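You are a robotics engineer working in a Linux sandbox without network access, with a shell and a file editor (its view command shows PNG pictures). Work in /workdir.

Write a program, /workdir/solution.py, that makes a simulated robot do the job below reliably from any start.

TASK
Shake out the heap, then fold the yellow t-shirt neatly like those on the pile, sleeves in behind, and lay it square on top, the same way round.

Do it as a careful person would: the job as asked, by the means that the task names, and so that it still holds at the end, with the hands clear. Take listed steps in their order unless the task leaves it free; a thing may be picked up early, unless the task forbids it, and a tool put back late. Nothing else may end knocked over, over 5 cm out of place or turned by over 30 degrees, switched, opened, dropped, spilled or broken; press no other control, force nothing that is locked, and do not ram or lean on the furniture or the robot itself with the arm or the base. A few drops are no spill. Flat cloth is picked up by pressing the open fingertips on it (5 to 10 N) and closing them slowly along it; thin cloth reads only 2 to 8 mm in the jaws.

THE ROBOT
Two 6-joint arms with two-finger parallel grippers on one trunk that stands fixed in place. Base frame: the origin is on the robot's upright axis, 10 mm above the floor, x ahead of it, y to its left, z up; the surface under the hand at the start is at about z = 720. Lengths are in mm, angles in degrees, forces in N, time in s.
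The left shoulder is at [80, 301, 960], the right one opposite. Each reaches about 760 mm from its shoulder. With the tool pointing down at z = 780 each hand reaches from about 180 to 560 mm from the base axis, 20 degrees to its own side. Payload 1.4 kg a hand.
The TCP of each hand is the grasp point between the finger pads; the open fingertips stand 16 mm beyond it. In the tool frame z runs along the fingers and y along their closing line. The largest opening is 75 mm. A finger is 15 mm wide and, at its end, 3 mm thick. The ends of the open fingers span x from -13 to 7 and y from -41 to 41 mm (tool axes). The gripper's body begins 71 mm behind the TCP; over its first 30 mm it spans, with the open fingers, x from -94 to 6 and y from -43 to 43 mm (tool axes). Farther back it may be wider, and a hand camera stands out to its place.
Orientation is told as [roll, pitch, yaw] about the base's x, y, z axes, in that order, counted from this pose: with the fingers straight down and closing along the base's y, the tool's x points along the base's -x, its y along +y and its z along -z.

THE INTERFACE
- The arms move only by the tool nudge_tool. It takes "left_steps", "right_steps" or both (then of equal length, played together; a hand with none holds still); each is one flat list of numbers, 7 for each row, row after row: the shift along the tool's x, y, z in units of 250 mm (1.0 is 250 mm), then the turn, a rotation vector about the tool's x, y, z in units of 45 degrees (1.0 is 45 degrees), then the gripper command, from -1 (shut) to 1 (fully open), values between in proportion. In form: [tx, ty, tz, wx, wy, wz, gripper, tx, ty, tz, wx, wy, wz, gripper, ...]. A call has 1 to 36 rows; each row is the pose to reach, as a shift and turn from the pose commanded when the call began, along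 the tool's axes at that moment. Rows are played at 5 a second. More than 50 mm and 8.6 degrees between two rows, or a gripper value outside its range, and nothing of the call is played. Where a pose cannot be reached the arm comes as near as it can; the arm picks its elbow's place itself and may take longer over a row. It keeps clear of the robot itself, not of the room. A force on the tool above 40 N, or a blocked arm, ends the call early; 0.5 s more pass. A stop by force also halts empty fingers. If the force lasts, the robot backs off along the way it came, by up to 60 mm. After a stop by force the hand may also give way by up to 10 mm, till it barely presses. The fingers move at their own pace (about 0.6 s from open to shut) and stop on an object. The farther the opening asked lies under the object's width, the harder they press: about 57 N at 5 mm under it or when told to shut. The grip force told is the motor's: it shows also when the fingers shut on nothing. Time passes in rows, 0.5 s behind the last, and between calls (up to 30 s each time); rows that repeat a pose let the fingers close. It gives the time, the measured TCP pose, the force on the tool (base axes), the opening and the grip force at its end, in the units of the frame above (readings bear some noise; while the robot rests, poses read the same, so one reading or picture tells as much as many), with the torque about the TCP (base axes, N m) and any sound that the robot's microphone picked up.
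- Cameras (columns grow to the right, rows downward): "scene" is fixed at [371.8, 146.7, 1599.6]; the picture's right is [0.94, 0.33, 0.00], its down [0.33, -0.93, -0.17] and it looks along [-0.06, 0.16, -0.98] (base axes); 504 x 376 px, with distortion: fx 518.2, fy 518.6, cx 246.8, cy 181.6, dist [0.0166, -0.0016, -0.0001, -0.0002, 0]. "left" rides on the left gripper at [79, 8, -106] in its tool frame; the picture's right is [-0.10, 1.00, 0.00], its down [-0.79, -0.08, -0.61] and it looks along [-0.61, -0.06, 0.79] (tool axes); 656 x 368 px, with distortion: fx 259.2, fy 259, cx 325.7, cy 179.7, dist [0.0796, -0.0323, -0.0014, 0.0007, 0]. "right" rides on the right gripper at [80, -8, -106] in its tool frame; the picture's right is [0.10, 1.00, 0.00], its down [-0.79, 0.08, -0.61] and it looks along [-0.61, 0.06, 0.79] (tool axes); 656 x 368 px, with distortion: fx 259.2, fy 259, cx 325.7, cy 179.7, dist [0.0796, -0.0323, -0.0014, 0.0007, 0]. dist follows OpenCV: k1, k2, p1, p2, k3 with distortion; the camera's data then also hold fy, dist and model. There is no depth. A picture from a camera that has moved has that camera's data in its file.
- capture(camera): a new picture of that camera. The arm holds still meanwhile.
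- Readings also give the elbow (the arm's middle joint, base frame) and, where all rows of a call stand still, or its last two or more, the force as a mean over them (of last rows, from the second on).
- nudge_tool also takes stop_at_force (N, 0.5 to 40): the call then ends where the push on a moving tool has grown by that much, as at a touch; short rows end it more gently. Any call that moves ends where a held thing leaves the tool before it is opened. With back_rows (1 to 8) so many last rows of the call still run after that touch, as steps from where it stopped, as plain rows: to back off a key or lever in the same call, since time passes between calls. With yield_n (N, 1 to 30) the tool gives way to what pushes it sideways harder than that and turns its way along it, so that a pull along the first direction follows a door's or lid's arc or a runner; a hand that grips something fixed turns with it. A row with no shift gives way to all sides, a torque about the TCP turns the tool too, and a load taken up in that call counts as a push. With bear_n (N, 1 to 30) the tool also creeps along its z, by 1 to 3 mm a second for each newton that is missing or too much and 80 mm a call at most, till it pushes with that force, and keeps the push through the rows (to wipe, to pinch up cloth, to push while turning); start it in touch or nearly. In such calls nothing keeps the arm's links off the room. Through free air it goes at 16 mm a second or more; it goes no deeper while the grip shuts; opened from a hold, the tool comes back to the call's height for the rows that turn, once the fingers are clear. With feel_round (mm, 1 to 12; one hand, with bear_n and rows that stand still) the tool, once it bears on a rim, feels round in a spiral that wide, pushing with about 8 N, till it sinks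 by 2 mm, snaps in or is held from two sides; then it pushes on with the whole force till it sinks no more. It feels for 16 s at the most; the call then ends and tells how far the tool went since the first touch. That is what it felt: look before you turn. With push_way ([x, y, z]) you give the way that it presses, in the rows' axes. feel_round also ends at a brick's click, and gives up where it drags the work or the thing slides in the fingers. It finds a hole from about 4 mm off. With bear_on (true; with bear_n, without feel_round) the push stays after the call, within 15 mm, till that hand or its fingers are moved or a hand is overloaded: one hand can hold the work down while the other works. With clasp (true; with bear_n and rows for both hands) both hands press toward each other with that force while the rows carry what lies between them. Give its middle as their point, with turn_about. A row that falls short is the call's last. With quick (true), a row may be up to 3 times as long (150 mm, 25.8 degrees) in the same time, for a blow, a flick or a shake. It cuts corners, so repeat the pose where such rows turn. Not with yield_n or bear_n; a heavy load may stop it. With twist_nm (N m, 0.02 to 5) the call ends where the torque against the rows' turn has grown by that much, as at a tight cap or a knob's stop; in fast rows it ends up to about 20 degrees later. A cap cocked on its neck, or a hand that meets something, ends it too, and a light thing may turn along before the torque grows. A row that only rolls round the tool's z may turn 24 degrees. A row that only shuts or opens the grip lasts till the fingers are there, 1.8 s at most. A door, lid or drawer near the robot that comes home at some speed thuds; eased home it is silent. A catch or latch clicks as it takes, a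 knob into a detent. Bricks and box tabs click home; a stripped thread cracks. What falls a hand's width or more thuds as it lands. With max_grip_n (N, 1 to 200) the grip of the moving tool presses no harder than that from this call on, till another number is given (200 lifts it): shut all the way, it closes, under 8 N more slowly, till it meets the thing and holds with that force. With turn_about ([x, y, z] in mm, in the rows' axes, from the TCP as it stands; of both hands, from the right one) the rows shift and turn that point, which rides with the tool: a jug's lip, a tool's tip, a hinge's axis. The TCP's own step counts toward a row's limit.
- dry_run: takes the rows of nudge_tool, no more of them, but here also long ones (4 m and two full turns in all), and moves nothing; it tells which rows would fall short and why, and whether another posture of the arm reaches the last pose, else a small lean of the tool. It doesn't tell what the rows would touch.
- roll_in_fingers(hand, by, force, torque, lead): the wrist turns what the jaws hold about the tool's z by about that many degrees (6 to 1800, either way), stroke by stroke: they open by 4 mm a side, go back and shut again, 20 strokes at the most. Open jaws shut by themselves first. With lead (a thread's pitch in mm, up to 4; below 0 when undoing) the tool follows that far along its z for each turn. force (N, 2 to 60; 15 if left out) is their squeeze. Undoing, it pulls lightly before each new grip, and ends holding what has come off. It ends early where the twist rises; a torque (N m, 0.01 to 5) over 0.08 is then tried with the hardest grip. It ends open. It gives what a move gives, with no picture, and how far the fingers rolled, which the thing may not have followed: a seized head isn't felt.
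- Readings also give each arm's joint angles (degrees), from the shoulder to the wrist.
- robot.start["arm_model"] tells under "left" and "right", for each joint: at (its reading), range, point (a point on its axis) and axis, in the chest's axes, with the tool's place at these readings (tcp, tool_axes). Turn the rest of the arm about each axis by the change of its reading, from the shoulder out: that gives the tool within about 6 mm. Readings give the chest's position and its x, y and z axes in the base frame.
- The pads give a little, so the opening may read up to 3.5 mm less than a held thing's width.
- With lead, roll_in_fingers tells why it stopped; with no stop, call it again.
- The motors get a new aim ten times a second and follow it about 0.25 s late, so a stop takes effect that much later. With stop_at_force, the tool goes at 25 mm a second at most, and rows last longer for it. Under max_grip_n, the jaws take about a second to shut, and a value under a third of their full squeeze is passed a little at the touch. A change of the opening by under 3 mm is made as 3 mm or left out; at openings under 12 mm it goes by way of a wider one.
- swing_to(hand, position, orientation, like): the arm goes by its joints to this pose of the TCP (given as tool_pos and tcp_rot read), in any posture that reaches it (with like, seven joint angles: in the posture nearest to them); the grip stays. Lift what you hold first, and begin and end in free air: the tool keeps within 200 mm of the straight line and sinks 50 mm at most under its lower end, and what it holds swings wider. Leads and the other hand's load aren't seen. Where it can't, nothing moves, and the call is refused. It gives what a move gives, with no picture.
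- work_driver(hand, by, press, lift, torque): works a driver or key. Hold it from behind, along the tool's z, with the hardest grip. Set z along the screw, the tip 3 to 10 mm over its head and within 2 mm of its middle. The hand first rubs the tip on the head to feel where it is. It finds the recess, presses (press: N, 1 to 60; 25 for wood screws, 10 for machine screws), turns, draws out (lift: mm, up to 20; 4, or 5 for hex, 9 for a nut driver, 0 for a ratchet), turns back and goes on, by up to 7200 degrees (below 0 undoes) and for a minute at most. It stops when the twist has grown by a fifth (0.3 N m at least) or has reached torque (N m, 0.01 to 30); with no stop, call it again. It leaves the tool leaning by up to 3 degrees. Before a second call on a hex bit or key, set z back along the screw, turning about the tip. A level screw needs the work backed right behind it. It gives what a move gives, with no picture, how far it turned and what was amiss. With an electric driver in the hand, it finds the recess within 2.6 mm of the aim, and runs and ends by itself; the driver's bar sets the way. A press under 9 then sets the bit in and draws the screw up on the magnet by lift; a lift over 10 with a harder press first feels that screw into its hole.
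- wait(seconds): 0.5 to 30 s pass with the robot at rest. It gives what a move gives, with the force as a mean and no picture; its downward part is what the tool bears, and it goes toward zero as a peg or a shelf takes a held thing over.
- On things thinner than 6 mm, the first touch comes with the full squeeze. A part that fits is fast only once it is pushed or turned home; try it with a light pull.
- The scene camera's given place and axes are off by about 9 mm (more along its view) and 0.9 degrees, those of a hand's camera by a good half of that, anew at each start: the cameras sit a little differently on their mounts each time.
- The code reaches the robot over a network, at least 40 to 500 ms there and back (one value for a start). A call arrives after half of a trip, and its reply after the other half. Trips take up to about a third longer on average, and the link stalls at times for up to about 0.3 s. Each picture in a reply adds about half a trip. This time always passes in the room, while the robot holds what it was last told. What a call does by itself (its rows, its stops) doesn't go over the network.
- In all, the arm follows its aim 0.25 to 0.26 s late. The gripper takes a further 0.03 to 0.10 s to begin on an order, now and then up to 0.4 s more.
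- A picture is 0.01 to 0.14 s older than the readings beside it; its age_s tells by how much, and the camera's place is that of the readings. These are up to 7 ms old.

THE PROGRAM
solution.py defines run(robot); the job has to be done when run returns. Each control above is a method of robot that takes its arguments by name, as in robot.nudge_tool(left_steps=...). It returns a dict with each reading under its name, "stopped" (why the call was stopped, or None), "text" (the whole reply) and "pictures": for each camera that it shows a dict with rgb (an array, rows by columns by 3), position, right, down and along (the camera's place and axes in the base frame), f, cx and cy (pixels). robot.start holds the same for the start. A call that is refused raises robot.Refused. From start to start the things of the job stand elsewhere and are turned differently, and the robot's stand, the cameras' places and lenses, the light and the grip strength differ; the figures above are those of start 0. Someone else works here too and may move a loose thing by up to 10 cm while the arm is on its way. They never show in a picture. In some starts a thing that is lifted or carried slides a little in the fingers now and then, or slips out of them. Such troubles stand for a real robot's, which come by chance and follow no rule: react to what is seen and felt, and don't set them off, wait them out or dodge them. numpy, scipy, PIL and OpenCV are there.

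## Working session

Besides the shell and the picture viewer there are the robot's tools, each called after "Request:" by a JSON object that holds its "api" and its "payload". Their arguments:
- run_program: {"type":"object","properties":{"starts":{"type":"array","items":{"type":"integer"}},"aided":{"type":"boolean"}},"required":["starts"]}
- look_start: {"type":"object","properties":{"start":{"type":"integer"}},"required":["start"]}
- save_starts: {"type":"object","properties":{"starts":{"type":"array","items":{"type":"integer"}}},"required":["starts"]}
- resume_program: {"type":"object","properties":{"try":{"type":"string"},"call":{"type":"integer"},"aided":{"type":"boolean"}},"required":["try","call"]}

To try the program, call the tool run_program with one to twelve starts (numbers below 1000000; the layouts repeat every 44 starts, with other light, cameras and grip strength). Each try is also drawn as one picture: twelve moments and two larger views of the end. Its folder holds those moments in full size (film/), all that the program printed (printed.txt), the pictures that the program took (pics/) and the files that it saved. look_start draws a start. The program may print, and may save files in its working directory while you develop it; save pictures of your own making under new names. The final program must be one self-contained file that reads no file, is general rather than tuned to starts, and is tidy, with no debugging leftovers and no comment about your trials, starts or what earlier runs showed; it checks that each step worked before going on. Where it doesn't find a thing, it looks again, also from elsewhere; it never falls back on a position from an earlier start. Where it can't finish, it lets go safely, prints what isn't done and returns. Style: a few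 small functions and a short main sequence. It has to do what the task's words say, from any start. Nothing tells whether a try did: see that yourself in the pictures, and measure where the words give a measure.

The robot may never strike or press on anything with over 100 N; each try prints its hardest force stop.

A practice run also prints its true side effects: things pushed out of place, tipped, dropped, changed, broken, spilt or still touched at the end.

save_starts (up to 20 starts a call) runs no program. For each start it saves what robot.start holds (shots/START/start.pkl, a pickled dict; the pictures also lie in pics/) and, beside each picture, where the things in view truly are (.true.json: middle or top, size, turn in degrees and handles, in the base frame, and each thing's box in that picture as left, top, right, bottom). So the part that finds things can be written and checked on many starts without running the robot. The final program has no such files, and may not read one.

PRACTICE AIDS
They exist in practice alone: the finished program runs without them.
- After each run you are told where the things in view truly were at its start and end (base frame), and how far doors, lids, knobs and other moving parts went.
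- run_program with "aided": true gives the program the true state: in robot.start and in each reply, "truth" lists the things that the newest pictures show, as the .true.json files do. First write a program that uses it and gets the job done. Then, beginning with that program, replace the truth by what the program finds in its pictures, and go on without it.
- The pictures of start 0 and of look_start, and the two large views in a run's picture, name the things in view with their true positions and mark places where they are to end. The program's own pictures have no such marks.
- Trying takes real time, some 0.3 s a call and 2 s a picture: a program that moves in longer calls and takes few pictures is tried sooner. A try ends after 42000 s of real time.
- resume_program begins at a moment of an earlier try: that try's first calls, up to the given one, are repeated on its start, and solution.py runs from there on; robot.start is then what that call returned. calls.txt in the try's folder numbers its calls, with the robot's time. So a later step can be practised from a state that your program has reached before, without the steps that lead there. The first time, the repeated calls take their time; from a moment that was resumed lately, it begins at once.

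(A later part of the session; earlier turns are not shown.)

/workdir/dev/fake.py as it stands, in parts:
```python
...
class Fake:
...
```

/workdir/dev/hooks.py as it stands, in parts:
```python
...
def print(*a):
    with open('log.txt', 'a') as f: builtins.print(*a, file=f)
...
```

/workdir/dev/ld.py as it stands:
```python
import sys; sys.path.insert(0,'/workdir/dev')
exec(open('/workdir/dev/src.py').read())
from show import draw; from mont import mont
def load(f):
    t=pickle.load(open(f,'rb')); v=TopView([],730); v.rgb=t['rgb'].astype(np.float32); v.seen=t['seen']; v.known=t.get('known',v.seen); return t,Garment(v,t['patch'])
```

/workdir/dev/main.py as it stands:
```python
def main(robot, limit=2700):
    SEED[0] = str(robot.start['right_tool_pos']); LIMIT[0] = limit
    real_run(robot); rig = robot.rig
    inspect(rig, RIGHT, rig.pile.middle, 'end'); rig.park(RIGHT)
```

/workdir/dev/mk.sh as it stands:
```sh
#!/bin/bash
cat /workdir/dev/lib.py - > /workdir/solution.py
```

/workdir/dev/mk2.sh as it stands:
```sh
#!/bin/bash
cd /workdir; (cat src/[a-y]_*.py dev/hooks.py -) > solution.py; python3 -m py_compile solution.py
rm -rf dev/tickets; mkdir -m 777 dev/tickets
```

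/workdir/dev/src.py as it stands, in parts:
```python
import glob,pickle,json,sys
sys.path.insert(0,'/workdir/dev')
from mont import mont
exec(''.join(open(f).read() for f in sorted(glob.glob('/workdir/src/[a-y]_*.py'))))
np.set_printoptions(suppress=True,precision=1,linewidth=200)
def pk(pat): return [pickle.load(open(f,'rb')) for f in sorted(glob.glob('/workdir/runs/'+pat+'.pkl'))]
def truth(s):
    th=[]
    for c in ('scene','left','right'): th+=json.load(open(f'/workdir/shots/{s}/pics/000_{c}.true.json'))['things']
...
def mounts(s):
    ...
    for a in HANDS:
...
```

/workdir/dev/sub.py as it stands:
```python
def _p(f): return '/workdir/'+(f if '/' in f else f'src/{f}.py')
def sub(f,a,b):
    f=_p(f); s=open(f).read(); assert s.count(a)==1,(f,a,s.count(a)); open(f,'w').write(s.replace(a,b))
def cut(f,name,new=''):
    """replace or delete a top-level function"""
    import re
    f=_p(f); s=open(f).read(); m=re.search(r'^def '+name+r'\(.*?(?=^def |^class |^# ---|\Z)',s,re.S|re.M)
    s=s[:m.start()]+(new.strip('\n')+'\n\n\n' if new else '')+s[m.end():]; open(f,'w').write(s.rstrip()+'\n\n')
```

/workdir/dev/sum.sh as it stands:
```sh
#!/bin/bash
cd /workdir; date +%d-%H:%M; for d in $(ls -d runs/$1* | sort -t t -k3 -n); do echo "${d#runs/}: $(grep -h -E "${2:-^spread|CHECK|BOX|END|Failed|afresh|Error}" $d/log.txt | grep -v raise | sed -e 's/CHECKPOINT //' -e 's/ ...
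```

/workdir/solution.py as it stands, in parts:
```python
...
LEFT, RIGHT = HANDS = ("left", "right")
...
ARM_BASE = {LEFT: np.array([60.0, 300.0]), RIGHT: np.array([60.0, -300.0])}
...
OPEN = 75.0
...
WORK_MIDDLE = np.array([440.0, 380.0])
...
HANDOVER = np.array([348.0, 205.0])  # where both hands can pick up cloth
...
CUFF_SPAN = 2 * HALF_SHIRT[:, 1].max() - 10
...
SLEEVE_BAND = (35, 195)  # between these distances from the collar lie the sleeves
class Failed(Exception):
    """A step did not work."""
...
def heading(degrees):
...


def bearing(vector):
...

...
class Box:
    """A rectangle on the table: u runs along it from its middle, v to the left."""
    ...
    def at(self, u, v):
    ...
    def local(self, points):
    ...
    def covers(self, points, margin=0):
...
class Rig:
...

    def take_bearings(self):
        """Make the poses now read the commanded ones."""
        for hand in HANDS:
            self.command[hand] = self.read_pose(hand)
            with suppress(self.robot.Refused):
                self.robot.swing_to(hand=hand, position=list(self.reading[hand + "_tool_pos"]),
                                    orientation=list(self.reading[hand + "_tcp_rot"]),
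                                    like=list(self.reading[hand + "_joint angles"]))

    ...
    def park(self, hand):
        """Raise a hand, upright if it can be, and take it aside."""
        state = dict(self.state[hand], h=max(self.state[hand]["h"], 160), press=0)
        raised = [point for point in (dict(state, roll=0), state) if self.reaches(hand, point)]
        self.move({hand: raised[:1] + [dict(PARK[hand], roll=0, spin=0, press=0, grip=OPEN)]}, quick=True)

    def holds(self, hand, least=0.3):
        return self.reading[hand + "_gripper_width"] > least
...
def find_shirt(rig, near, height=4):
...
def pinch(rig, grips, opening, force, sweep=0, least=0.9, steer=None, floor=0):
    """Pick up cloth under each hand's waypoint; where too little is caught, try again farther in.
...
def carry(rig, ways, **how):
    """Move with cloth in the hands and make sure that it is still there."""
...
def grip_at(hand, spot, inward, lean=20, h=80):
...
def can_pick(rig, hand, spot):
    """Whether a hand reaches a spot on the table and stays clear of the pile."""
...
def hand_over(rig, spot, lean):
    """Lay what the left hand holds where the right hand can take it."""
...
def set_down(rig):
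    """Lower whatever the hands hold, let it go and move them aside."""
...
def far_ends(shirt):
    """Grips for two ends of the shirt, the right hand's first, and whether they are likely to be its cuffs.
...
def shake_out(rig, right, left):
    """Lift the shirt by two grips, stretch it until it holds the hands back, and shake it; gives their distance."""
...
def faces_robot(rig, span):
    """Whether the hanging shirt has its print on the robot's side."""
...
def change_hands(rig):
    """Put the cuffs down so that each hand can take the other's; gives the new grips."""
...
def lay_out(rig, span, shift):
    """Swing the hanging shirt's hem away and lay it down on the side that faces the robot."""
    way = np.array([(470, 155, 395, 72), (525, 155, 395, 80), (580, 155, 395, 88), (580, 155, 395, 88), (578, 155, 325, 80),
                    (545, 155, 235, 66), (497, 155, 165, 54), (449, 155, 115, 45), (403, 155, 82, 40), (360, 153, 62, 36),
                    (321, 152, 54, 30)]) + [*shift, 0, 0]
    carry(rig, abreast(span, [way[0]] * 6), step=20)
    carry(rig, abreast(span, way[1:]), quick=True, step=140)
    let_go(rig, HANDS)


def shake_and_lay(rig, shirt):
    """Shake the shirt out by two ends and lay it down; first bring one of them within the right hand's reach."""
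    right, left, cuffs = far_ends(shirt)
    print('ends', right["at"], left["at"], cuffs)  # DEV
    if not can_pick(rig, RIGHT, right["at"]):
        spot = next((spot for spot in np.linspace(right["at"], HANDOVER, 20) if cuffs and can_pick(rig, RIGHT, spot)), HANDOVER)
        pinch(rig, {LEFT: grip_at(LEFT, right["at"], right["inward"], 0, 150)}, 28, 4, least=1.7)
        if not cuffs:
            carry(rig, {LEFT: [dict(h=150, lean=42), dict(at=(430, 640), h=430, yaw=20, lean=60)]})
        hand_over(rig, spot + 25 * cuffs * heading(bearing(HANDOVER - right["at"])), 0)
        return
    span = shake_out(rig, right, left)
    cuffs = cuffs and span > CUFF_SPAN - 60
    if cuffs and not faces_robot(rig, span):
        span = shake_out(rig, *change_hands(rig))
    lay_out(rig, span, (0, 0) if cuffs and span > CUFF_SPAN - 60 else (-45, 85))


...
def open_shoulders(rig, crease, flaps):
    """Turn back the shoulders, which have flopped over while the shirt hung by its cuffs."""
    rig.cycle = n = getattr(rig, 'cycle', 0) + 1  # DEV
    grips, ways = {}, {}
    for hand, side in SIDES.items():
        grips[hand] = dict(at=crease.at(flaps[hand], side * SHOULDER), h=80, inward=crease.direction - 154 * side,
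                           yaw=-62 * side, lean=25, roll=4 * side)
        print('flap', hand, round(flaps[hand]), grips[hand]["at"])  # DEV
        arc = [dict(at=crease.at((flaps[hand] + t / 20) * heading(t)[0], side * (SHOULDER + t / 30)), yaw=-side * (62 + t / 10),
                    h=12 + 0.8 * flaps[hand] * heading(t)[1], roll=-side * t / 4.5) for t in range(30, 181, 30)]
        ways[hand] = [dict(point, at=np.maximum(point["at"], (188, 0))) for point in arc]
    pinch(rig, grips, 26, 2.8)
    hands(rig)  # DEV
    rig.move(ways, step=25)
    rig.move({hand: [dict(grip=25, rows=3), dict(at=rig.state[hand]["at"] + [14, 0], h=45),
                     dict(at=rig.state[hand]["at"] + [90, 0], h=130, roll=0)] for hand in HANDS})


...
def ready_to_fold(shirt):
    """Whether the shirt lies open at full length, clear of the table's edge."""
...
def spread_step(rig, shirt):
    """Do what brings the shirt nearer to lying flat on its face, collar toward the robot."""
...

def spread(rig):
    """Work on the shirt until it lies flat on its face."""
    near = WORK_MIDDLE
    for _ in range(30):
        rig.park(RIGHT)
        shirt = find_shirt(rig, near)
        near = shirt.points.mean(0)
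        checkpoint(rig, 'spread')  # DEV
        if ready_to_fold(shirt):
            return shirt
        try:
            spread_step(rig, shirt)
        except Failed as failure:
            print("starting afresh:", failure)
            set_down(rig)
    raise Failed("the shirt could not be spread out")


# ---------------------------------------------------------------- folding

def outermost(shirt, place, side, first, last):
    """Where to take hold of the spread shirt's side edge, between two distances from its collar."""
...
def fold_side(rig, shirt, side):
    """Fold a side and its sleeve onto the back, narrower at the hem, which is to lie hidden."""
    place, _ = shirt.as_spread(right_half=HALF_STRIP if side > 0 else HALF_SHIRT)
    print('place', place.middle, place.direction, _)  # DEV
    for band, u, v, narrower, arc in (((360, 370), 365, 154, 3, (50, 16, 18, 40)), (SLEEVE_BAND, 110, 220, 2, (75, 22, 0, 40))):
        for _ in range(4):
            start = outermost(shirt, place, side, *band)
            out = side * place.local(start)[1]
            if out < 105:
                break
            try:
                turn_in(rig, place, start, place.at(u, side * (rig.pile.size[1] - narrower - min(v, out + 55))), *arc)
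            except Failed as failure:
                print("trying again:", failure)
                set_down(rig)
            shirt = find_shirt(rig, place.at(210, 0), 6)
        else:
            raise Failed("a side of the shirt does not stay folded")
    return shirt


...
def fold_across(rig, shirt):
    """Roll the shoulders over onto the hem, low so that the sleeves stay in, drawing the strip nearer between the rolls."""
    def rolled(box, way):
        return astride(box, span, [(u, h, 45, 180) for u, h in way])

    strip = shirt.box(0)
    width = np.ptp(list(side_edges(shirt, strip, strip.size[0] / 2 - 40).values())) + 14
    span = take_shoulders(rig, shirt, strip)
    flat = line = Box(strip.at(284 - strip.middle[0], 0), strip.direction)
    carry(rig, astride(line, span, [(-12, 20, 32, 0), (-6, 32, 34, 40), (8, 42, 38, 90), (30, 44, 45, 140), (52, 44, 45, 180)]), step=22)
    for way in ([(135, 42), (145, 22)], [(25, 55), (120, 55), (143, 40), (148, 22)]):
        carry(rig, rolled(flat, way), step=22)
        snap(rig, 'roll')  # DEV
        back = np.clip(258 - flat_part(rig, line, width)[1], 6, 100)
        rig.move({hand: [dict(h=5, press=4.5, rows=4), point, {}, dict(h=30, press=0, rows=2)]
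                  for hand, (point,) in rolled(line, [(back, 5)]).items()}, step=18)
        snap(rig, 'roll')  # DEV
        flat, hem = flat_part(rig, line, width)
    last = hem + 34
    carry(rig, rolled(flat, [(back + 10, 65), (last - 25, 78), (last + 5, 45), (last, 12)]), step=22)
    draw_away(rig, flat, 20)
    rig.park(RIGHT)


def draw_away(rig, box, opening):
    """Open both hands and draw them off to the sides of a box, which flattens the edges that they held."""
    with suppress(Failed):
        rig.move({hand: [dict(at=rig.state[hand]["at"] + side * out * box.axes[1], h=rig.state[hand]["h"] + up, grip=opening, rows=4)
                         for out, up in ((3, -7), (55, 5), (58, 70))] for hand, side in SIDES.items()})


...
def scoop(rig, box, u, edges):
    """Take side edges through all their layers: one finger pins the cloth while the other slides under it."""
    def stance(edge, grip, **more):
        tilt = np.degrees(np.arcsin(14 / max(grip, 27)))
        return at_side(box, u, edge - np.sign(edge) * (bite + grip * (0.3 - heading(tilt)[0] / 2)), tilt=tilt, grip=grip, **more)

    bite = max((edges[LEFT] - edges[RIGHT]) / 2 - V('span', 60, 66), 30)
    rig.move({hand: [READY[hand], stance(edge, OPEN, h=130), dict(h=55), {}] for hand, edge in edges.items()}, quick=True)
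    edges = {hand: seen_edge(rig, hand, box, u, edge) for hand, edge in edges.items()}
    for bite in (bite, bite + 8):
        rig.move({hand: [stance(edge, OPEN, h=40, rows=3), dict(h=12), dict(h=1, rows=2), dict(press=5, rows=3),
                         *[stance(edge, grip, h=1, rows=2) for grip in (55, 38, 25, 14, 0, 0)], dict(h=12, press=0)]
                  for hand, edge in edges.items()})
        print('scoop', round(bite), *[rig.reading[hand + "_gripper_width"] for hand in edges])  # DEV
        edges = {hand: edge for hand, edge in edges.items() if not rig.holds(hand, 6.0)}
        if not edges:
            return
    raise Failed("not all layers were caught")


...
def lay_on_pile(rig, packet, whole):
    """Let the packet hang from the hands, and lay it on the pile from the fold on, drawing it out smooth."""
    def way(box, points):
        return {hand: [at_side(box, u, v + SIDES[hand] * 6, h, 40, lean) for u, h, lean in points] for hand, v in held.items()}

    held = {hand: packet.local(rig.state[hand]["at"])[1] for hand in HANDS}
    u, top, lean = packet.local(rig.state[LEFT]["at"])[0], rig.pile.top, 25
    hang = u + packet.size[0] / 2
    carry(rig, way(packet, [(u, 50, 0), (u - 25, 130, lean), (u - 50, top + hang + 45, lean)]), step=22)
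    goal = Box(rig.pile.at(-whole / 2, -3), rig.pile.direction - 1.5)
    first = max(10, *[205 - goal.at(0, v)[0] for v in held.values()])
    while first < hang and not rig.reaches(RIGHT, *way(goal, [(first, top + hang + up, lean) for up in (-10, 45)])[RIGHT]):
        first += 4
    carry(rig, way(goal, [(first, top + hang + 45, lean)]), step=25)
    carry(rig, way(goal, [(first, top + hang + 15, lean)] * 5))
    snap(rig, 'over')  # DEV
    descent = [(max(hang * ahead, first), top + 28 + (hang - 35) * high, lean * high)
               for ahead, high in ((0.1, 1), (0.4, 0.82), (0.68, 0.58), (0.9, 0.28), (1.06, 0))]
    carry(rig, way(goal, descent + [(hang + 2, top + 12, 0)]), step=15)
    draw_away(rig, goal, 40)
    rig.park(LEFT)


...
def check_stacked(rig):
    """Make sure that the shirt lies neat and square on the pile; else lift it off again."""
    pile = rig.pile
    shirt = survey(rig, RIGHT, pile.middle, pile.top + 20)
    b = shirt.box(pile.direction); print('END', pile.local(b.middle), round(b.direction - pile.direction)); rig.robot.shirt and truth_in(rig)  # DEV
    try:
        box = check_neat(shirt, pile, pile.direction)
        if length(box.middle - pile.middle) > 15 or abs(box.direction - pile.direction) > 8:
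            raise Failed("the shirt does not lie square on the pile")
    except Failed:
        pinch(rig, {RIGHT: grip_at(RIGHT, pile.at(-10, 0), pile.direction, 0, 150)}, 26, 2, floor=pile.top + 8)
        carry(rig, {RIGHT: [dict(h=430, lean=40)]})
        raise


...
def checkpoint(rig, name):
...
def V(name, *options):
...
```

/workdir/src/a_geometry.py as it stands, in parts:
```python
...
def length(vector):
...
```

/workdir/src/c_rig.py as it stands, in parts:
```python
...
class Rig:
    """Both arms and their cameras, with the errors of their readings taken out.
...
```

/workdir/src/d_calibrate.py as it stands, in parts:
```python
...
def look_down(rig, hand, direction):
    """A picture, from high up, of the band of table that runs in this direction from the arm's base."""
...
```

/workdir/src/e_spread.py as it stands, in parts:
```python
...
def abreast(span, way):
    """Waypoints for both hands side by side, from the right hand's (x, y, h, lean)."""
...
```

View /workdir/view/a.png

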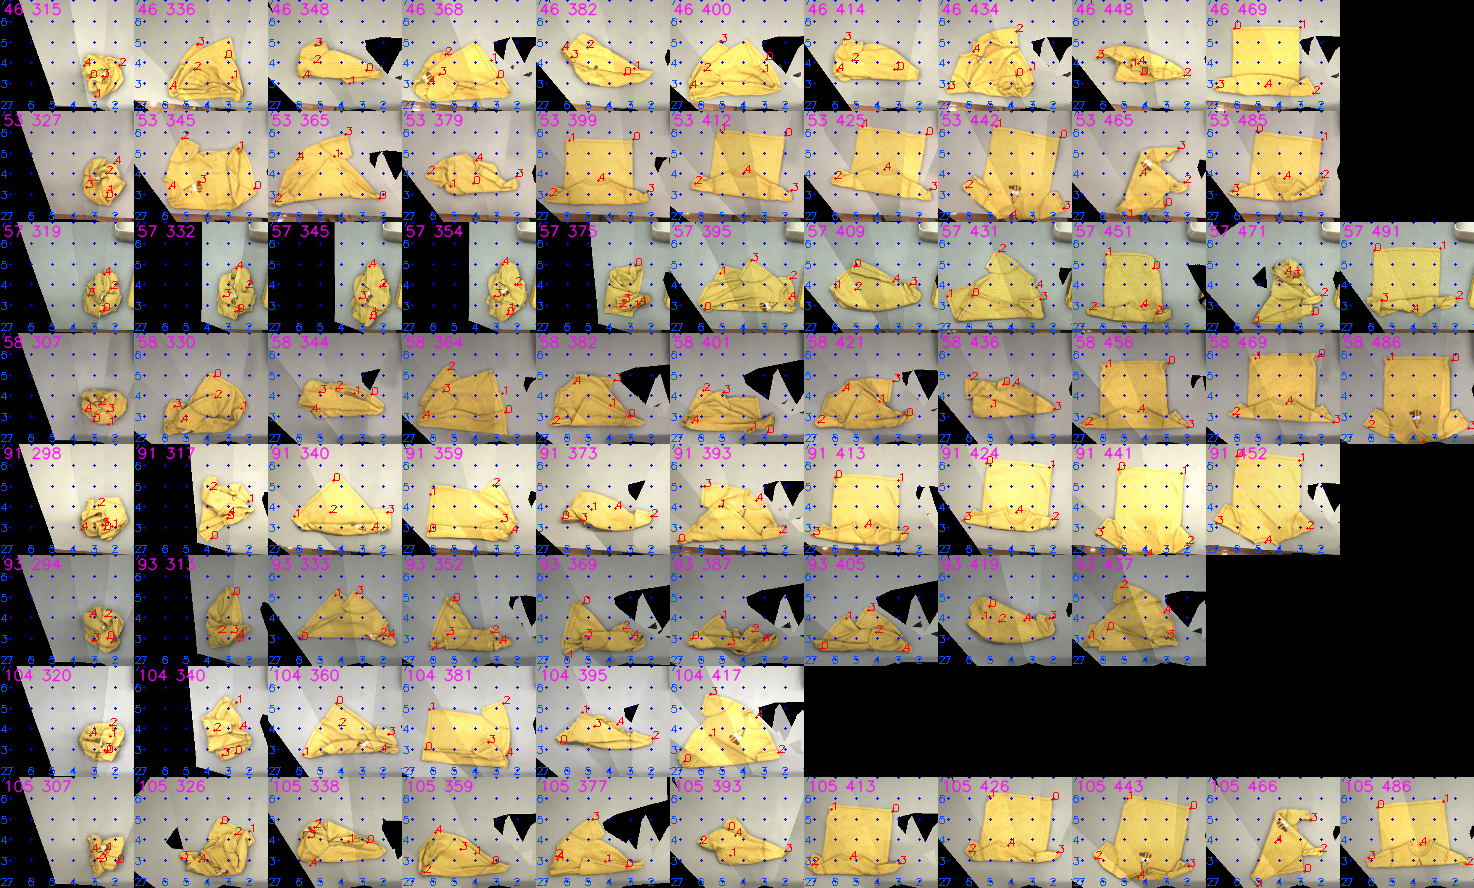

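```bash
cd /workdir && L=$(ls -d runs/09[3-7]_start* | python3 -c "
import sys
print(','.join(d.strip()[5:] for d in sys.stdin if int(d.split('start')[1])%44 in (12,18)))"); echo $L; python3 dev/flaps.py $L 4
```

```text
093_start12,094_start12,094_start18,095_start56,095_start62,096_start100,096_start106,097_start56
```

View /workdir/view/a.png

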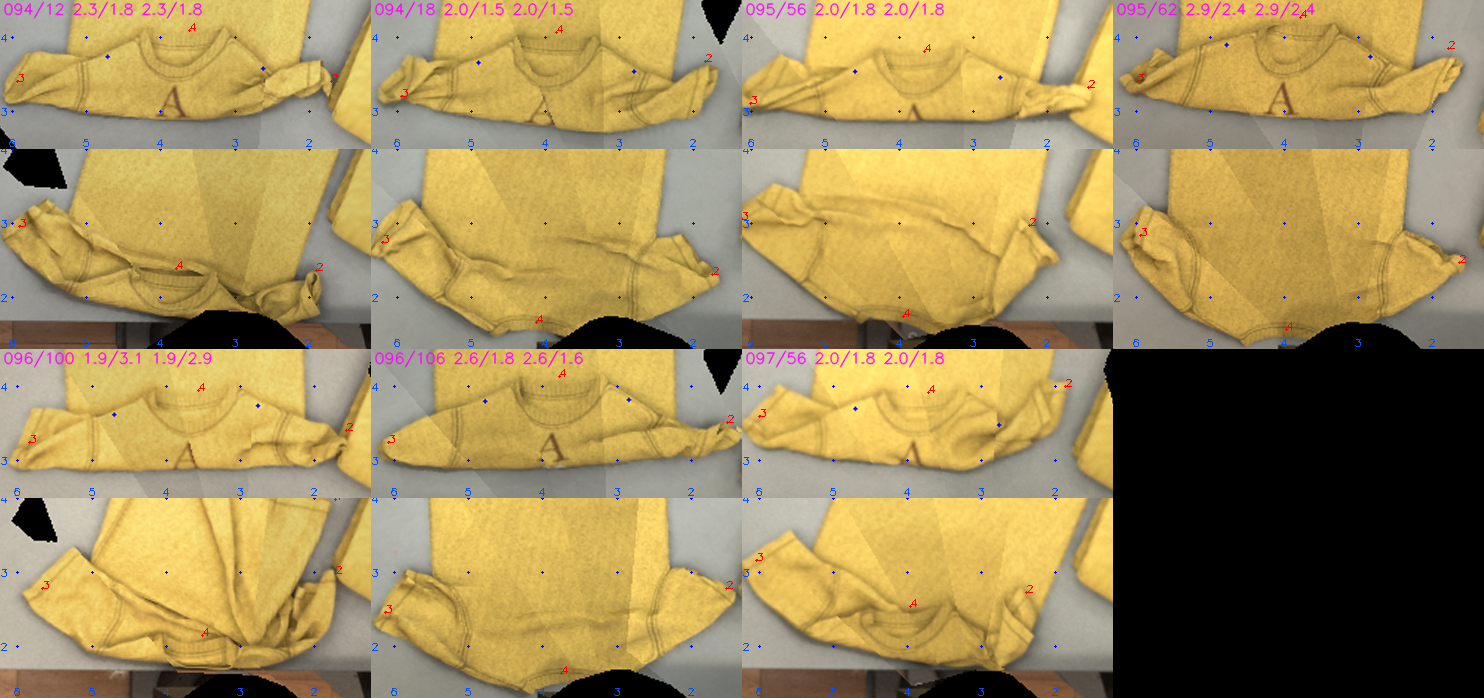

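```bash
cd /workdir && cp -r src src097 && python3 - <<'E'
exec(open('dev/sub.py').read())
sub('e_spread','pinch(rig, grips, 26, 2.8)','pinch(rig, grips, 26, 2.8, steer=behind_seam)')
sub('c_rig','''    def take_bearings(self):
        """Make the poses now read the commanded ones."""
        for hand in HANDS:''','''    def take_bearings(self, hands=HANDS):
        """Make the poses now read the commanded ones."""
        for hand in hands:''')
sub('c_rig','''press=0, grip=OPEN)]}, quick=True)
''','''press=0, grip=OPEN)]}, quick=True)
        self.take_bearings([hand])
''')
sub('e_spread','''                    (321, 152, 54, 30)]) + [*shift, 0, 0]
''','''                    (321, 152, 54, 30)]) + [*shift, 0, 0]
    way[:, 1] += 25 * rig.pile.covers(way[-1, :2], 5)
''')
cut('e_spread','shake_and_lay','''def lift_over(rig, spot, inward):
    """Lift the whole shirt by a spot and lay it out sideways, that spot within the right hand's reach."""
    pinch(rig, {LEFT: grip_at(LEFT, spot, inward, 0, 150)}, 28, 4, least=1.7)
    carry(rig, {LEFT: [dict(h=150, lean=42), dict(at=(430, 640), h=430, yaw=20, lean=60)]})
    hand_over(rig, HANDOVER, 0)


def shake_and_lay(rig, shirt):
    """Shake the shirt out by two ends and lay it down; first bring one of them within the right hand's reach."""
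    right, left, cuffs = far_ends(shirt)
    print('ends', right["at"], left["at"], cuffs)  # DEV
    crossed = Box(ARM_BASE[LEFT], left["yaw"]).local(right["at"])[1] > -68
    if can_pick(rig, RIGHT, right["at"]) and not crossed:
        span = shake_out(rig, right, left)
        cuffs = cuffs and span > CUFF_SPAN - 60
        if cuffs and not faces_robot(rig, span):
            span = shake_out(rig, *change_hands(rig))
        lay_out(rig, span, (0, 0) if cuffs and span > CUFF_SPAN - 60 else (-45, 85))
    elif cuffs and not can_pick(rig, RIGHT, right["at"]):
        spot = next((spot for spot in np.linspace(right["at"], HANDOVER, 20) if can_pick(rig, RIGHT, spot)), HANDOVER)
        pinch(rig, {LEFT: grip_at(LEFT, right["at"], right["inward"], 0, 150)}, 28, 4, least=1.7)
        hand_over(rig, spot + 25 * heading(bearing(HANDOVER - right["at"])), 0)
    else:
        lift_over(rig, right["at"], right["inward"])
''')
cut('e_spread','spread','''def spread(rig):
    """Work on the shirt until it lies flat on its face. Where it does not budge, lift it by its middle."""
    near, earlier = WORK_MIDDLE, [False, False]
    for _ in range(30):
        rig.park(RIGHT)
        shirt = find_shirt(rig, near)
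        near = shirt.points.mean(0)
        checkpoint(rig, 'spread')  # DEV
        if ready_to_fold(shirt):
            return shirt
        try:
            if all((shirt.patch ^ patch).sum() < 0.05 * shirt.patch.sum() for patch in earlier):
                lift_over(rig, shirt.points[shirt.depth.argmax()], 0)
            else:
                spread_step(rig, shirt)
        except Failed as failure:
            print("starting afresh:", failure)
            set_down(rig)
        earlier = [earlier[1], shirt.patch]
    raise Failed("the shirt could not be spread out")
''')
sub('f_fold','26, 2, floor=pile.top + 8','32, 3, floor=pile.top + 8')
sub('f_fold','goal = Box(rig.pile.at(-whole / 2, -3), rig.pile.direction - 1.5)','goal = Box(rig.pile.at(2 - whole / 2, 3), rig.pile.direction - 2.5)')
sub('f_fold','def draw_away(rig, box, opening):','def draw_away(rig, box, opening, dip):')
sub('f_fold','((3, -7), (55, 5), (58, 70))','((3, -dip), (55, 12 - dip), (58, 70))')
sub('f_fold','draw_away(rig, flat, 20)','draw_away(rig, flat, 20, 7)')
sub('f_fold','draw_away(rig, goal, 40)','draw_away(rig, goal, 40, 3)')
sub('f_fold',"(SLEEVE_BAND, 110, 220, 2, (75","(SLEEVE_BAND, 110, 220, 1 + 5 * side, (75")
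sub('f_fold',"V('span', 60, 66)","63")
sub('f_fold',"rig.holds(hand, 6.0)","rig.holds(hand, 5.7)")
E
cat > dev/clean.py <<'E'
import re,glob,sys
s=''.join(open(f).read() for f in sorted(glob.glob('/workdir/src/[a-y]_*.py')))
s=''.join(l for l in s.splitlines(True) if not l.rstrip().endswith('# DEV'))
s=re.sub(r"V\('\w+', ([^,()]+)(, [^,()]+)*\)",r'\1',s)
open(sys.argv[1] if len(sys.argv)>1 else '/workdir/solution.py','w').write(s); compile(s,'s','exec')
E
python3 dev/clean.py /tmp/c.py; wc /tmp/c.py
grep -h -m1 '^ends' runs/09[5-7]*/log.txt | python3 -c "
import sys,re,numpy as np
o=[]
for l in sys.stdin:
    a=np.array(re.findall(r'[-\d.]+',l),float); r,L=a[:2]-[60,300],a[2:4]-[60,300]; o.append(round((L[0]*r[1]-L[1]*r[0])/np.hypot(*L)))
print(sorted(o))"
rm -rf runs/093_* runs/094_*; sed -i 's/limit=2700/limit=3000/' dev/main.py; dev/mk2.sh < dev/main.py
```

```text
 1133  7471 59078 /tmp/c.py
[-127, -127, -126, -116, -96, -92, -90, -90, -83, -82, -78, -78]
```

```bash
cd /workdir && timeout 550 python3 dev/fake.py <<'E' | head -40
import io,contextlib,re
rng=np.random.default_rng(0); res=[]
for x,y in ((250,230),(250,290),(300,270),(350,230),(400,180)):
  row=[]
  for v in (-80,-60,-40,-20):
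    r=np.array([x,y],float); d=bearing(r-ARM_BASE[LEFT])-np.degrees(np.arcsin(v/length(r-ARM_BASE[LEFT])))
    L=ARM_BASE[LEFT]+(length(r-ARM_BASE[LEFT])+190)*heading(d)
    robot=Fake(); rig=Rig(robot)
    with contextlib.redirect_stdout(io.StringIO()): rig.park(RIGHT); look_down(rig,LEFT,0)
    b=io.StringIO()
    with contextlib.redirect_stdout(b):
        pinch(rig,{LEFT:grip_at(LEFT,L,0,h=150),RIGHT:grip_at(RIGHT,r,0,h=150)},28,4)
        carry(rig, {hand: [dict(h=150, lean=42)] + way for hand, way in abreast(220, [(420, 180, 430, 60)]).items()})
    row.append('/'.join(re.findall(r'gap (-?\d+)',b.getvalue())))
  print(x,y,row)
E
```

```text
250 230 ['44/62/47', '33/55/28', '27/53/11', '26/38/-3']
250 290 ['65/87/47', '59/72/29', '45/61/12', '34/55/-3']
300 270 ['58/75/44', '51/62/26', '37/52/10', '26/47/-4']
350 230 ['44/58/37', '31/46/21', '16/38/6', '5/35/-8']
400 180 ['20/34/28', '0/22/13', '-19/16/-1', '-33/13/-15']
```

```bash
cd /workdir && sed -i 's/\[1\] > -68/[1] > -62/' src/e_spread.py && dev/mk2.sh < dev/main.py
```

```text
(no output)
```

Request:
{"api": "run_program", "payload": {"starts": [20,21,22,23,24,25,26,27,28,29,30,31]}}

```text
start 20: the program ran to its end; ended at 464 s after 303 calls; force stops 0; side effects: none; picture: runs/098_start20/film.png
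truly, at the start (base frame, mm): yellow t-shirt middle [433.0, 229.0, 766.0], its own corners (two of the hem, then the upper outer ends) [[436.0, 308.0, 736.0], [438.0, 235.0, 736.0], [331.0, 188.0, 736.0], [515.0, 276.0, 736.0]], the middle of its top edge [404.0, 147.0, 740.0], 20% lying open; folded yellow t-shirt middle [326.0, -130.0, 766.0], turned -107.0 degrees; folded yellow t-shirt middle [336.0, -132.0, 745.0], turned -110.0 degrees
truly, at the end (base frame, mm): yellow t-shirt middle [320.0, -125.0, 790.0], its own corners (two of the hem, then the upper outer ends) [[392.0, -134.0, 786.0], [352.0, -150.0, 784.0], [371.0, -104.0, 801.0], [317.0, -98.0, 792.0]], the middle of its top edge [427.0, -168.0, 778.0], 28% lying open; folded yellow t-shirt middle [327.0, -129.0, 766.0], turned -107.0 degrees; folded yellow t-shirt middle [336.0, -131.0, 745.0], turned -110.0 degrees

start 21: the program ran to its end; ended at 725 s after 424 calls; force stops 0; side effects: none; picture: runs/098_start21/film.png
truly, at the start (base frame, mm): yellow t-shirt middle [376.0, 370.0, 754.0], its own corners (two of the hem, then the upper outer ends) [[389.0, 292.0, 723.0], [372.0, 362.0, 723.0], [468.0, 430.0, 723.0], [306.0, 307.0, 723.0]], the middle of its top edge [388.0, 455.0, 727.0], 20% lying open; folded yellow t-shirt middle [332.0, 49.0, 753.0], turned -115.0 degrees; folded yellow t-shirt middle [341.0, 53.0, 732.0], turned -117.0 degrees
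truly, at the end (base frame, mm): yellow t-shirt middle [381.0, 379.0, 729.0], its own corners (two of the hem, then the upper outer ends) [[592.0, 240.0, 723.0], [567.0, 557.0, 729.0], [326.0, 598.0, 730.0], [292.0, 172.0, 760.0]], the middle of its top edge [362.0, 374.0, 728.0], 71% lying open; folded yellow t-shirt middle [336.0, 45.0, 753.0], turned -116.0 degrees; folded yellow t-shirt middle [341.0, 52.0, 732.0], turned -117.0 degrees; laundry basket middle [703.0, 58.0, 764.0], turned -86.0 degrees
CRASH

start 22: the program ran to its end; ended at 762 s after 485 calls; force stops 0; side effects: none; picture: runs/098_start22/film.png
truly, at the start (base frame, mm): yellow t-shirt middle [445.0, 247.0, 765.0], its own corners (two of the hem, then the upper outer ends) [[453.0, 168.0, 735.0], [441.0, 239.0, 735.0], [541.0, 300.0, 734.0], [371.0, 189.0, 734.0]], the middle of its top edge [464.0, 331.0, 738.0], 20% lying open; folded yellow t-shirt middle [393.0, -97.0, 765.0], turned -76.0 degrees; folded yellow t-shirt middle [403.0, -84.0, 743.0], turned -79.0 degrees
truly, at the end (base frame, mm): yellow t-shirt middle [368.0, -105.0, 790.0], its own corners (two of the hem, then the upper outer ends) [[326.0, -117.0, 776.0], [425.0, -148.0, 778.0], [370.0, -142.0, 784.0], [335.0, -43.0, 777.0]], the middle of its top edge [496.0, -73.0, 777.0], 28% lying open

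start 23: the program ran to its end; ended at 727 s after 454 calls; force stops 0; side effects: none; picture: runs/098_start23/film.png
truly, at the start (base frame, mm): yellow t-shirt middle [415.0, 232.0, 755.0], its own corners (two of the hem, then the upper outer ends) [[411.0, 153.0, 724.0], [410.0, 225.0, 724.0], [518.0, 270.0, 724.0], [333.0, 186.0, 724.0]], the middle of its top edge [447.0, 313.0, 728.0], 20% lying open; folded yellow t-shirt middle [316.0, -179.0, 754.0], turned -86.0 degrees; folded yellow t-shirt middle [329.0, -168.0, 733.0], turned -88.0 degrees
truly, at the end (base frame, mm): yellow t-shirt middle [399.0, 403.0, 729.0], its own corners (two of the hem, then the upper outer ends) [[611.0, 556.0, 725.0], [602.0, 240.0, 726.0], [321.0, 163.0, 741.0], [310.0, 638.0, 741.0]], the middle of its top edge [348.0, 413.0, 729.0], 78% lying open; folded yellow t-shirt middle [316.0, -179.0, 754.0], turned -86.0 degrees; folded yellow t-shirt middle [329.0, -168.0, 733.0], turned -88.0 degrees
CRASH

start 24: the program ran to its end; ended at 453 s after 288 calls; force stops 0; side effects: none; picture: runs/098_start24/film.png
truly, at the start (base frame, mm): yellow t-shirt middle [453.0, 240.0, 757.0], its own corners (two of the hem, then the upper outer ends) [[456.0, 319.0, 726.0], [458.0, 247.0, 726.0], [352.0, 199.0, 726.0], [535.0, 288.0, 726.0]], the middle of its top edge [424.0, 159.0, 730.0], 20% lying open; folded yellow t-shirt middle [333.0, -144.0, 756.0], turned -81.0 degrees; folded yellow t-shirt middle [344.0, -132.0, 735.0], turned -84.0 degrees
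truly, at the end (base frame, mm): yellow t-shirt middle [324.0, -133.0, 778.0], its own corners (two of the hem, then the upper outer ends) [[390.0, -106.0, 776.0], [374.0, -158.0, 774.0], [359.0, -89.0, 788.0], [316.0, -145.0, 771.0]], the middle of its top edge [436.0, -118.0, 768.0], 29% lying open; folded yellow t-shirt middle [333.0, -144.0, 756.0], turned -81.0 degrees; folded yellow t-shirt middle [344.0, -132.0, 735.0], turned -84.0 degrees

start 25: the program ran to its end; ended at 616 s after 405 calls; force stops 0; side effects: none; picture: runs/098_start25/film.png
truly, at the start (base frame, mm): yellow t-shirt middle [453.0, 330.0, 767.0], its own corners (two of the hem, then the upper outer ends) [[448.0, 409.0, 737.0], [458.0, 337.0, 737.0], [356.0, 279.0, 736.0], [530.0, 385.0, 736.0]], the middle of its top edge [432.0, 246.0, 740.0], 20% lying open; folded yellow t-shirt middle [395.0, 1.0, 767.0], turned -70.0 degrees; folded yellow t-shirt middle [403.0, 11.0, 745.0], turned -73.0 degrees
truly, at the end (base frame, mm): yellow t-shirt middle [378.0, 379.0, 741.0], its own corners (two of the hem, then the upper outer ends) [[571.0, 212.0, 738.0], [572.0, 527.0, 743.0], [278.0, 620.0, 744.0], [315.0, 164.0, 737.0]], the middle of its top edge [385.0, 399.0, 737.0], 71% lying open; folded yellow t-shirt middle [395.0, 1.0, 767.0], turned -70.0 degrees; folded yellow t-shirt middle [403.0, 11.0, 745.0], turned -73.0 degrees
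CRASH

start 26: the program ran to its end; ended at 791 s after 444 calls; force stops 0; side effects: none; picture: runs/098_start26/film.png
truly, at the start (base frame, mm): yellow t-shirt middle [379.0, 334.0, 766.0], its own corners (two of the hem, then the upper outer ends) [[389.0, 255.0, 736.0], [375.0, 326.0, 736.0], [473.0, 390.0, 736.0], [306.0, 273.0, 736.0]], the middle of its top edge [395.0, 419.0, 740.0], 20% lying open; folded yellow t-shirt middle [328.0, -59.0, 766.0], turned -90.0 degrees; folded yellow t-shirt middle [338.0, -59.0, 745.0], turned -92.0 degrees
truly, at the end (base frame, mm): yellow t-shirt middle [321.0, -56.0, 790.0], its own corners (two of the hem, then the upper outer ends) [[383.0, -40.0, 785.0], [358.0, -66.0, 784.0], [363.0, -13.0, 789.0], [302.0, -30.0, 799.0]], the middle of its top edge [440.0, -62.0, 778.0], 28% lying open

start 27: the program ran to its end; ended at 497 s after 327 calls; force stops 0; side effects: none; picture: runs/098_start27/film.png
truly, at the start (base frame, mm): yellow t-shirt middle [451.0, 153.0, 767.0], its own corners (two of the hem, then the upper outer ends) [[455.0, 232.0, 737.0], [456.0, 160.0, 737.0], [348.0, 115.0, 737.0], [533.0, 199.0, 737.0]], the middle of its top edge [420.0, 72.0, 741.0], 20% lying open; folded yellow t-shirt middle [337.0, -181.0, 767.0], turned -86.0 degrees; folded yellow t-shirt middle [349.0, -171.0, 746.0], turned -88.0 degrees
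truly, at the end (base frame, mm): yellow t-shirt middle [325.0, -179.0, 790.0], its own corners (two of the hem, then the upper outer ends) [[398.0, -168.0, 785.0], [386.0, -204.0, 787.0], [365.0, -136.0, 798.0], [332.0, -185.0, 782.0]], the middle of its top edge [433.0, -175.0, 779.0], 27% lying open; folded yellow t-shirt middle [337.0, -181.0, 767.0], turned -86.0 degrees; folded yellow t-shirt middle [349.0, -170.0, 746.0], turned -88.0 degrees

start 28: the program ran to its end; ended at 548 s after 347 calls; force stops 0; side effects: none; picture: runs/098_start28/film.png
truly, at the start (base frame, mm): yellow t-shirt middle [420.0, 307.0, 761.0], its own corners (two of the hem, then the upper outer ends) [[424.0, 228.0, 731.0], [416.0, 300.0, 731.0], [519.0, 355.0, 731.0], [343.0, 253.0, 731.0]], the middle of its top edge [444.0, 390.0, 735.0], 20% lying open; folded yellow t-shirt middle [337.0, -32.0, 761.0], turned -74.0 degrees; folded yellow t-shirt middle [347.0, -21.0, 740.0], turned -77.0 degrees
truly, at the end (base frame, mm): yellow t-shirt middle [324.0, -37.0, 784.0], its own corners (two of the hem, then the upper outer ends) [[385.0, -11.0, 781.0], [377.0, -57.0, 786.0], [350.0, 10.0, 791.0], [305.0, -28.0, 784.0]], the middle of its top edge [441.0, -1.0, 773.0], 30% lying open

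start 29: the program ran to its end; ended at 615 s after 413 calls; force stops 0; side effects: none; picture: runs/098_start29/film.png
truly, at the start (base frame, mm): yellow t-shirt middle [406.0, 302.0, 758.0], its own corners (two of the hem, then the upper outer ends) [[412.0, 223.0, 728.0], [402.0, 295.0, 728.0], [504.0, 353.0, 728.0], [330.0, 246.0, 728.0]], the middle of its top edge [427.0, 386.0, 731.0], 20% lying open; folded yellow t-shirt middle [342.0, -90.0, 758.0], turned -106.0 degrees; folded yellow t-shirt middle [352.0, -89.0, 736.0], turned -108.0 degrees
truly, at the end (base frame, mm): yellow t-shirt middle [355.0, 439.0, 743.0], its own corners (two of the hem, then the upper outer ends) [[348.0, 226.0, 736.0], [465.0, 457.0, 735.0], [316.0, 470.0, 731.0], [395.0, 390.0, 728.0]], the middle of its top edge [414.0, 543.0, 731.0], 38% lying open
CRASH

start 30: the program ran to its end; ended at 807 s after 462 calls; force stops 0; side effects: none; picture: runs/098_start30/film.png
truly, at the start (base frame, mm): yellow t-shirt middle [441.0, 252.0, 762.0], its own corners (two of the hem, then the upper outer ends) [[439.0, 331.0, 731.0], [446.0, 259.0, 731.0], [341.0, 206.0, 731.0], [520.0, 304.0, 731.0]], the middle of its top edge [416.0, 169.0, 735.0], 20% lying open; folded yellow t-shirt middle [338.0, -32.0, 761.0], turned -95.0 degrees; folded yellow t-shirt middle [348.0, -31.0, 740.0], turned -97.0 degrees
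truly, at the end (base frame, mm): yellow t-shirt middle [332.0, -27.0, 784.0], its own corners (two of the hem, then the upper outer ends) [[396.0, -16.0, 782.0], [362.0, -37.0, 780.0], [377.0, -4.0, 784.0], [305.0, -10.0, 779.0]], the middle of its top edge [446.0, -35.0, 773.0], 29% lying open

start 31: the program ran to its end; ended at 736 s after 515 calls; force stops 0; side effects: none; picture: runs/098_start31/film.png
truly, at the start (base frame, mm): yellow t-shirt middle [417.0, 286.0, 769.0], its own corners (two of the hem, then the upper outer ends) [[413.0, 365.0, 739.0], [421.0, 293.0, 739.0], [317.0, 238.0, 738.0], [494.0, 339.0, 738.0]], the middle of its top edge [393.0, 203.0, 742.0], 20% lying open; folded yellow t-shirt middle [359.0, -18.0, 768.0], turned -95.0 degrees; folded yellow t-shirt middle [368.0, -18.0, 747.0], turned -97.0 degrees
truly, at the end (base frame, mm): yellow t-shirt middle [362.0, 241.0, 767.0], its own corners (two of the hem, then the upper outer ends) [[263.0, 293.0, 739.0], [306.0, 205.0, 739.0], [367.0, 174.0, 747.0], [302.0, 302.0, 772.0]], the middle of its top edge [455.0, 294.0, 740.0], 26% lying open
CRASH
```

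```bash
cd /workdir && W=60 dev/sum.sh 098 'VAR|BOX|^neat|^END|afresh|again:|Error|TimeUp|^spread|^seam' | sed 's/seam left/L/g; s/seam right/R/g' | cut -c1-600 | head -14; python3 dev/flaps.py 098 6
```

```text
05-04:40
098_start20: L 12 0.15;inset 10;R 15 0.01;spread [227. 460.] 1 [432, 435];BOX [408. 167.];neat [7. 5.] [-20. 2.] [13. 5.] 130 0.09;END [2.4 0.9] 0;neat [ 5. 12.] [-18. 2.] [10. 3.] 129 0.05;
098_start21: L 4 0.05;inset 14;R 3 0.05;starting afresh: stopped in row 7 (right hand): the held thi;L 2 0.06;R 2 0.03;L 6 0.08;R 1 0.08;L 12 0.09;R -1 0.05;spread [208. 478.] -4 [364, 400];TimeUp;
098_start22: L 13 0.05;inset 10;R 26 0.01;L 0 0.1;R 6 0.0;L 15 0.1;R 15 0.04;spread [230. 463.] -6 [426, 436];BOX [421. 166.];neat [6. 5.] [-26. -9.] [11. 5.] 136 0.06;END [-3. 3.3] -1;neat [13. -0.] [-18. -9.] [10. 5.] 128 0.07;
098_start23: L 6 0.15;inset 10;R 19 0.03;spread [223. 454.] 2 [419, 377];L 13 0.1;R 8 0.05;L 12 0.06;R -3 0.02;TimeUp;
098_start24: L 10 0.07;inset 10;R -2 0.05;spread [230. 439.] 4 [408, 420];BOX [398. 174.];neat [-4. 9.] [-13. -0.] [12. 5.] 116 0.05;END [3.2 8. ] -1;neat [-1. 12.] [-11. 0.] [8. 7.] 116 0.06;
098_start25: L 11 0.09;inset 14;R 0 0.0;spread [227. 462.] 2 [405, 378];L 10 0.14;R 5 0.04;L 11 0.07;R 3 0.04;L 10 0.14;R 3 0.01;TimeUp;
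098_start26: L 7 0.04;inset 14;R 2 0.01;spread [231. 468.] 2 [397, 378];L 11 0.1;R 2 0.05;L 11 0.09;R 0 0.11;spread [233. 433.] 1 [416, 427];BOX [415. 171.];neat [10. 6.] [-16. -0.] [13. 10.] 128 0.06;END [ 6.4 -0.9] 2;neat [2. 9.] [-19. -8.] [11. 6.] 124 0.05;
098_start27: L 14 0.11;inset 10;R 16 0.05;spread [229. 450.] 0 [420, 408];trying again: stopped in row 6 (left hand): the held thing l;BOX [397. 164.];neat [-4. 2.] [-10. -0.] [12. 5.] 113 0.07;END [-2.9 0. ] -3;neat [3. 5.] [-14. -5.] [8. 3.] 120 0.08;
098_start28: L 13 0.11;inset 10;R 3 0.02;spread [231. 438.] 5 [427, 435];BOX [420. 177.];neat [8. 7.] [-22. 3.] [11. 5.] 132 0.06;END [ 0.7 -3.5] 2;neat [8. 7.] [-17. 0.] [12. 5.] 125 0.06;
098_start29: L 11 0.05;inset 14;R 4 0.04;spread [225. 476.] -2 [415, 409];BOX [398. 170.];neat [-0. 18.] [-6. 2.] [14. 5.] 112 0.05;trying again: not all layers were caught;neat [ 4. 13.] [-6. -2.] [13. 5.] 114 0.05;trying again: not all layers were caught;starting afresh: left hand out of reach, approached as far a;TimeUp;
098_start30: L 15 0.13;inset 14;R -2 0.01;spread [233. 424.] 4 [368, 371];L 13 0.12;R 3 0.07;L 13 0.11;R 0 0.02;spread [236. 432.] 4 [408, 409];BOX [405. 170.];neat [9. 7.] [-14. 7.] [8. 6.] 125 0.06;END [2.8 2.4] 4;neat [ 5. 11.] [-5. 6.] [12. 3.] 116 0.05;
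098_start31: trying again: the pile did not lie still;L 13 0.08;inset 14;R -1 0.05;spread [228. 457.] 2 [414, 383];L 13 0.12;R 7 0.01;L 13 0.08;R 2 0.04;spread [223. 456.] 3 [405, 419];BOX [403. 181.];neat [-11. 15.] [-25. 3.] [14. 4.] 130 0.11;END [ -1.8 -15. ] 5;neat [ 2. 25.] [-15. -8.] [14. 7.] 122 0.07;trying again: the shirt does not lie square on the pile;TimeUp;
```

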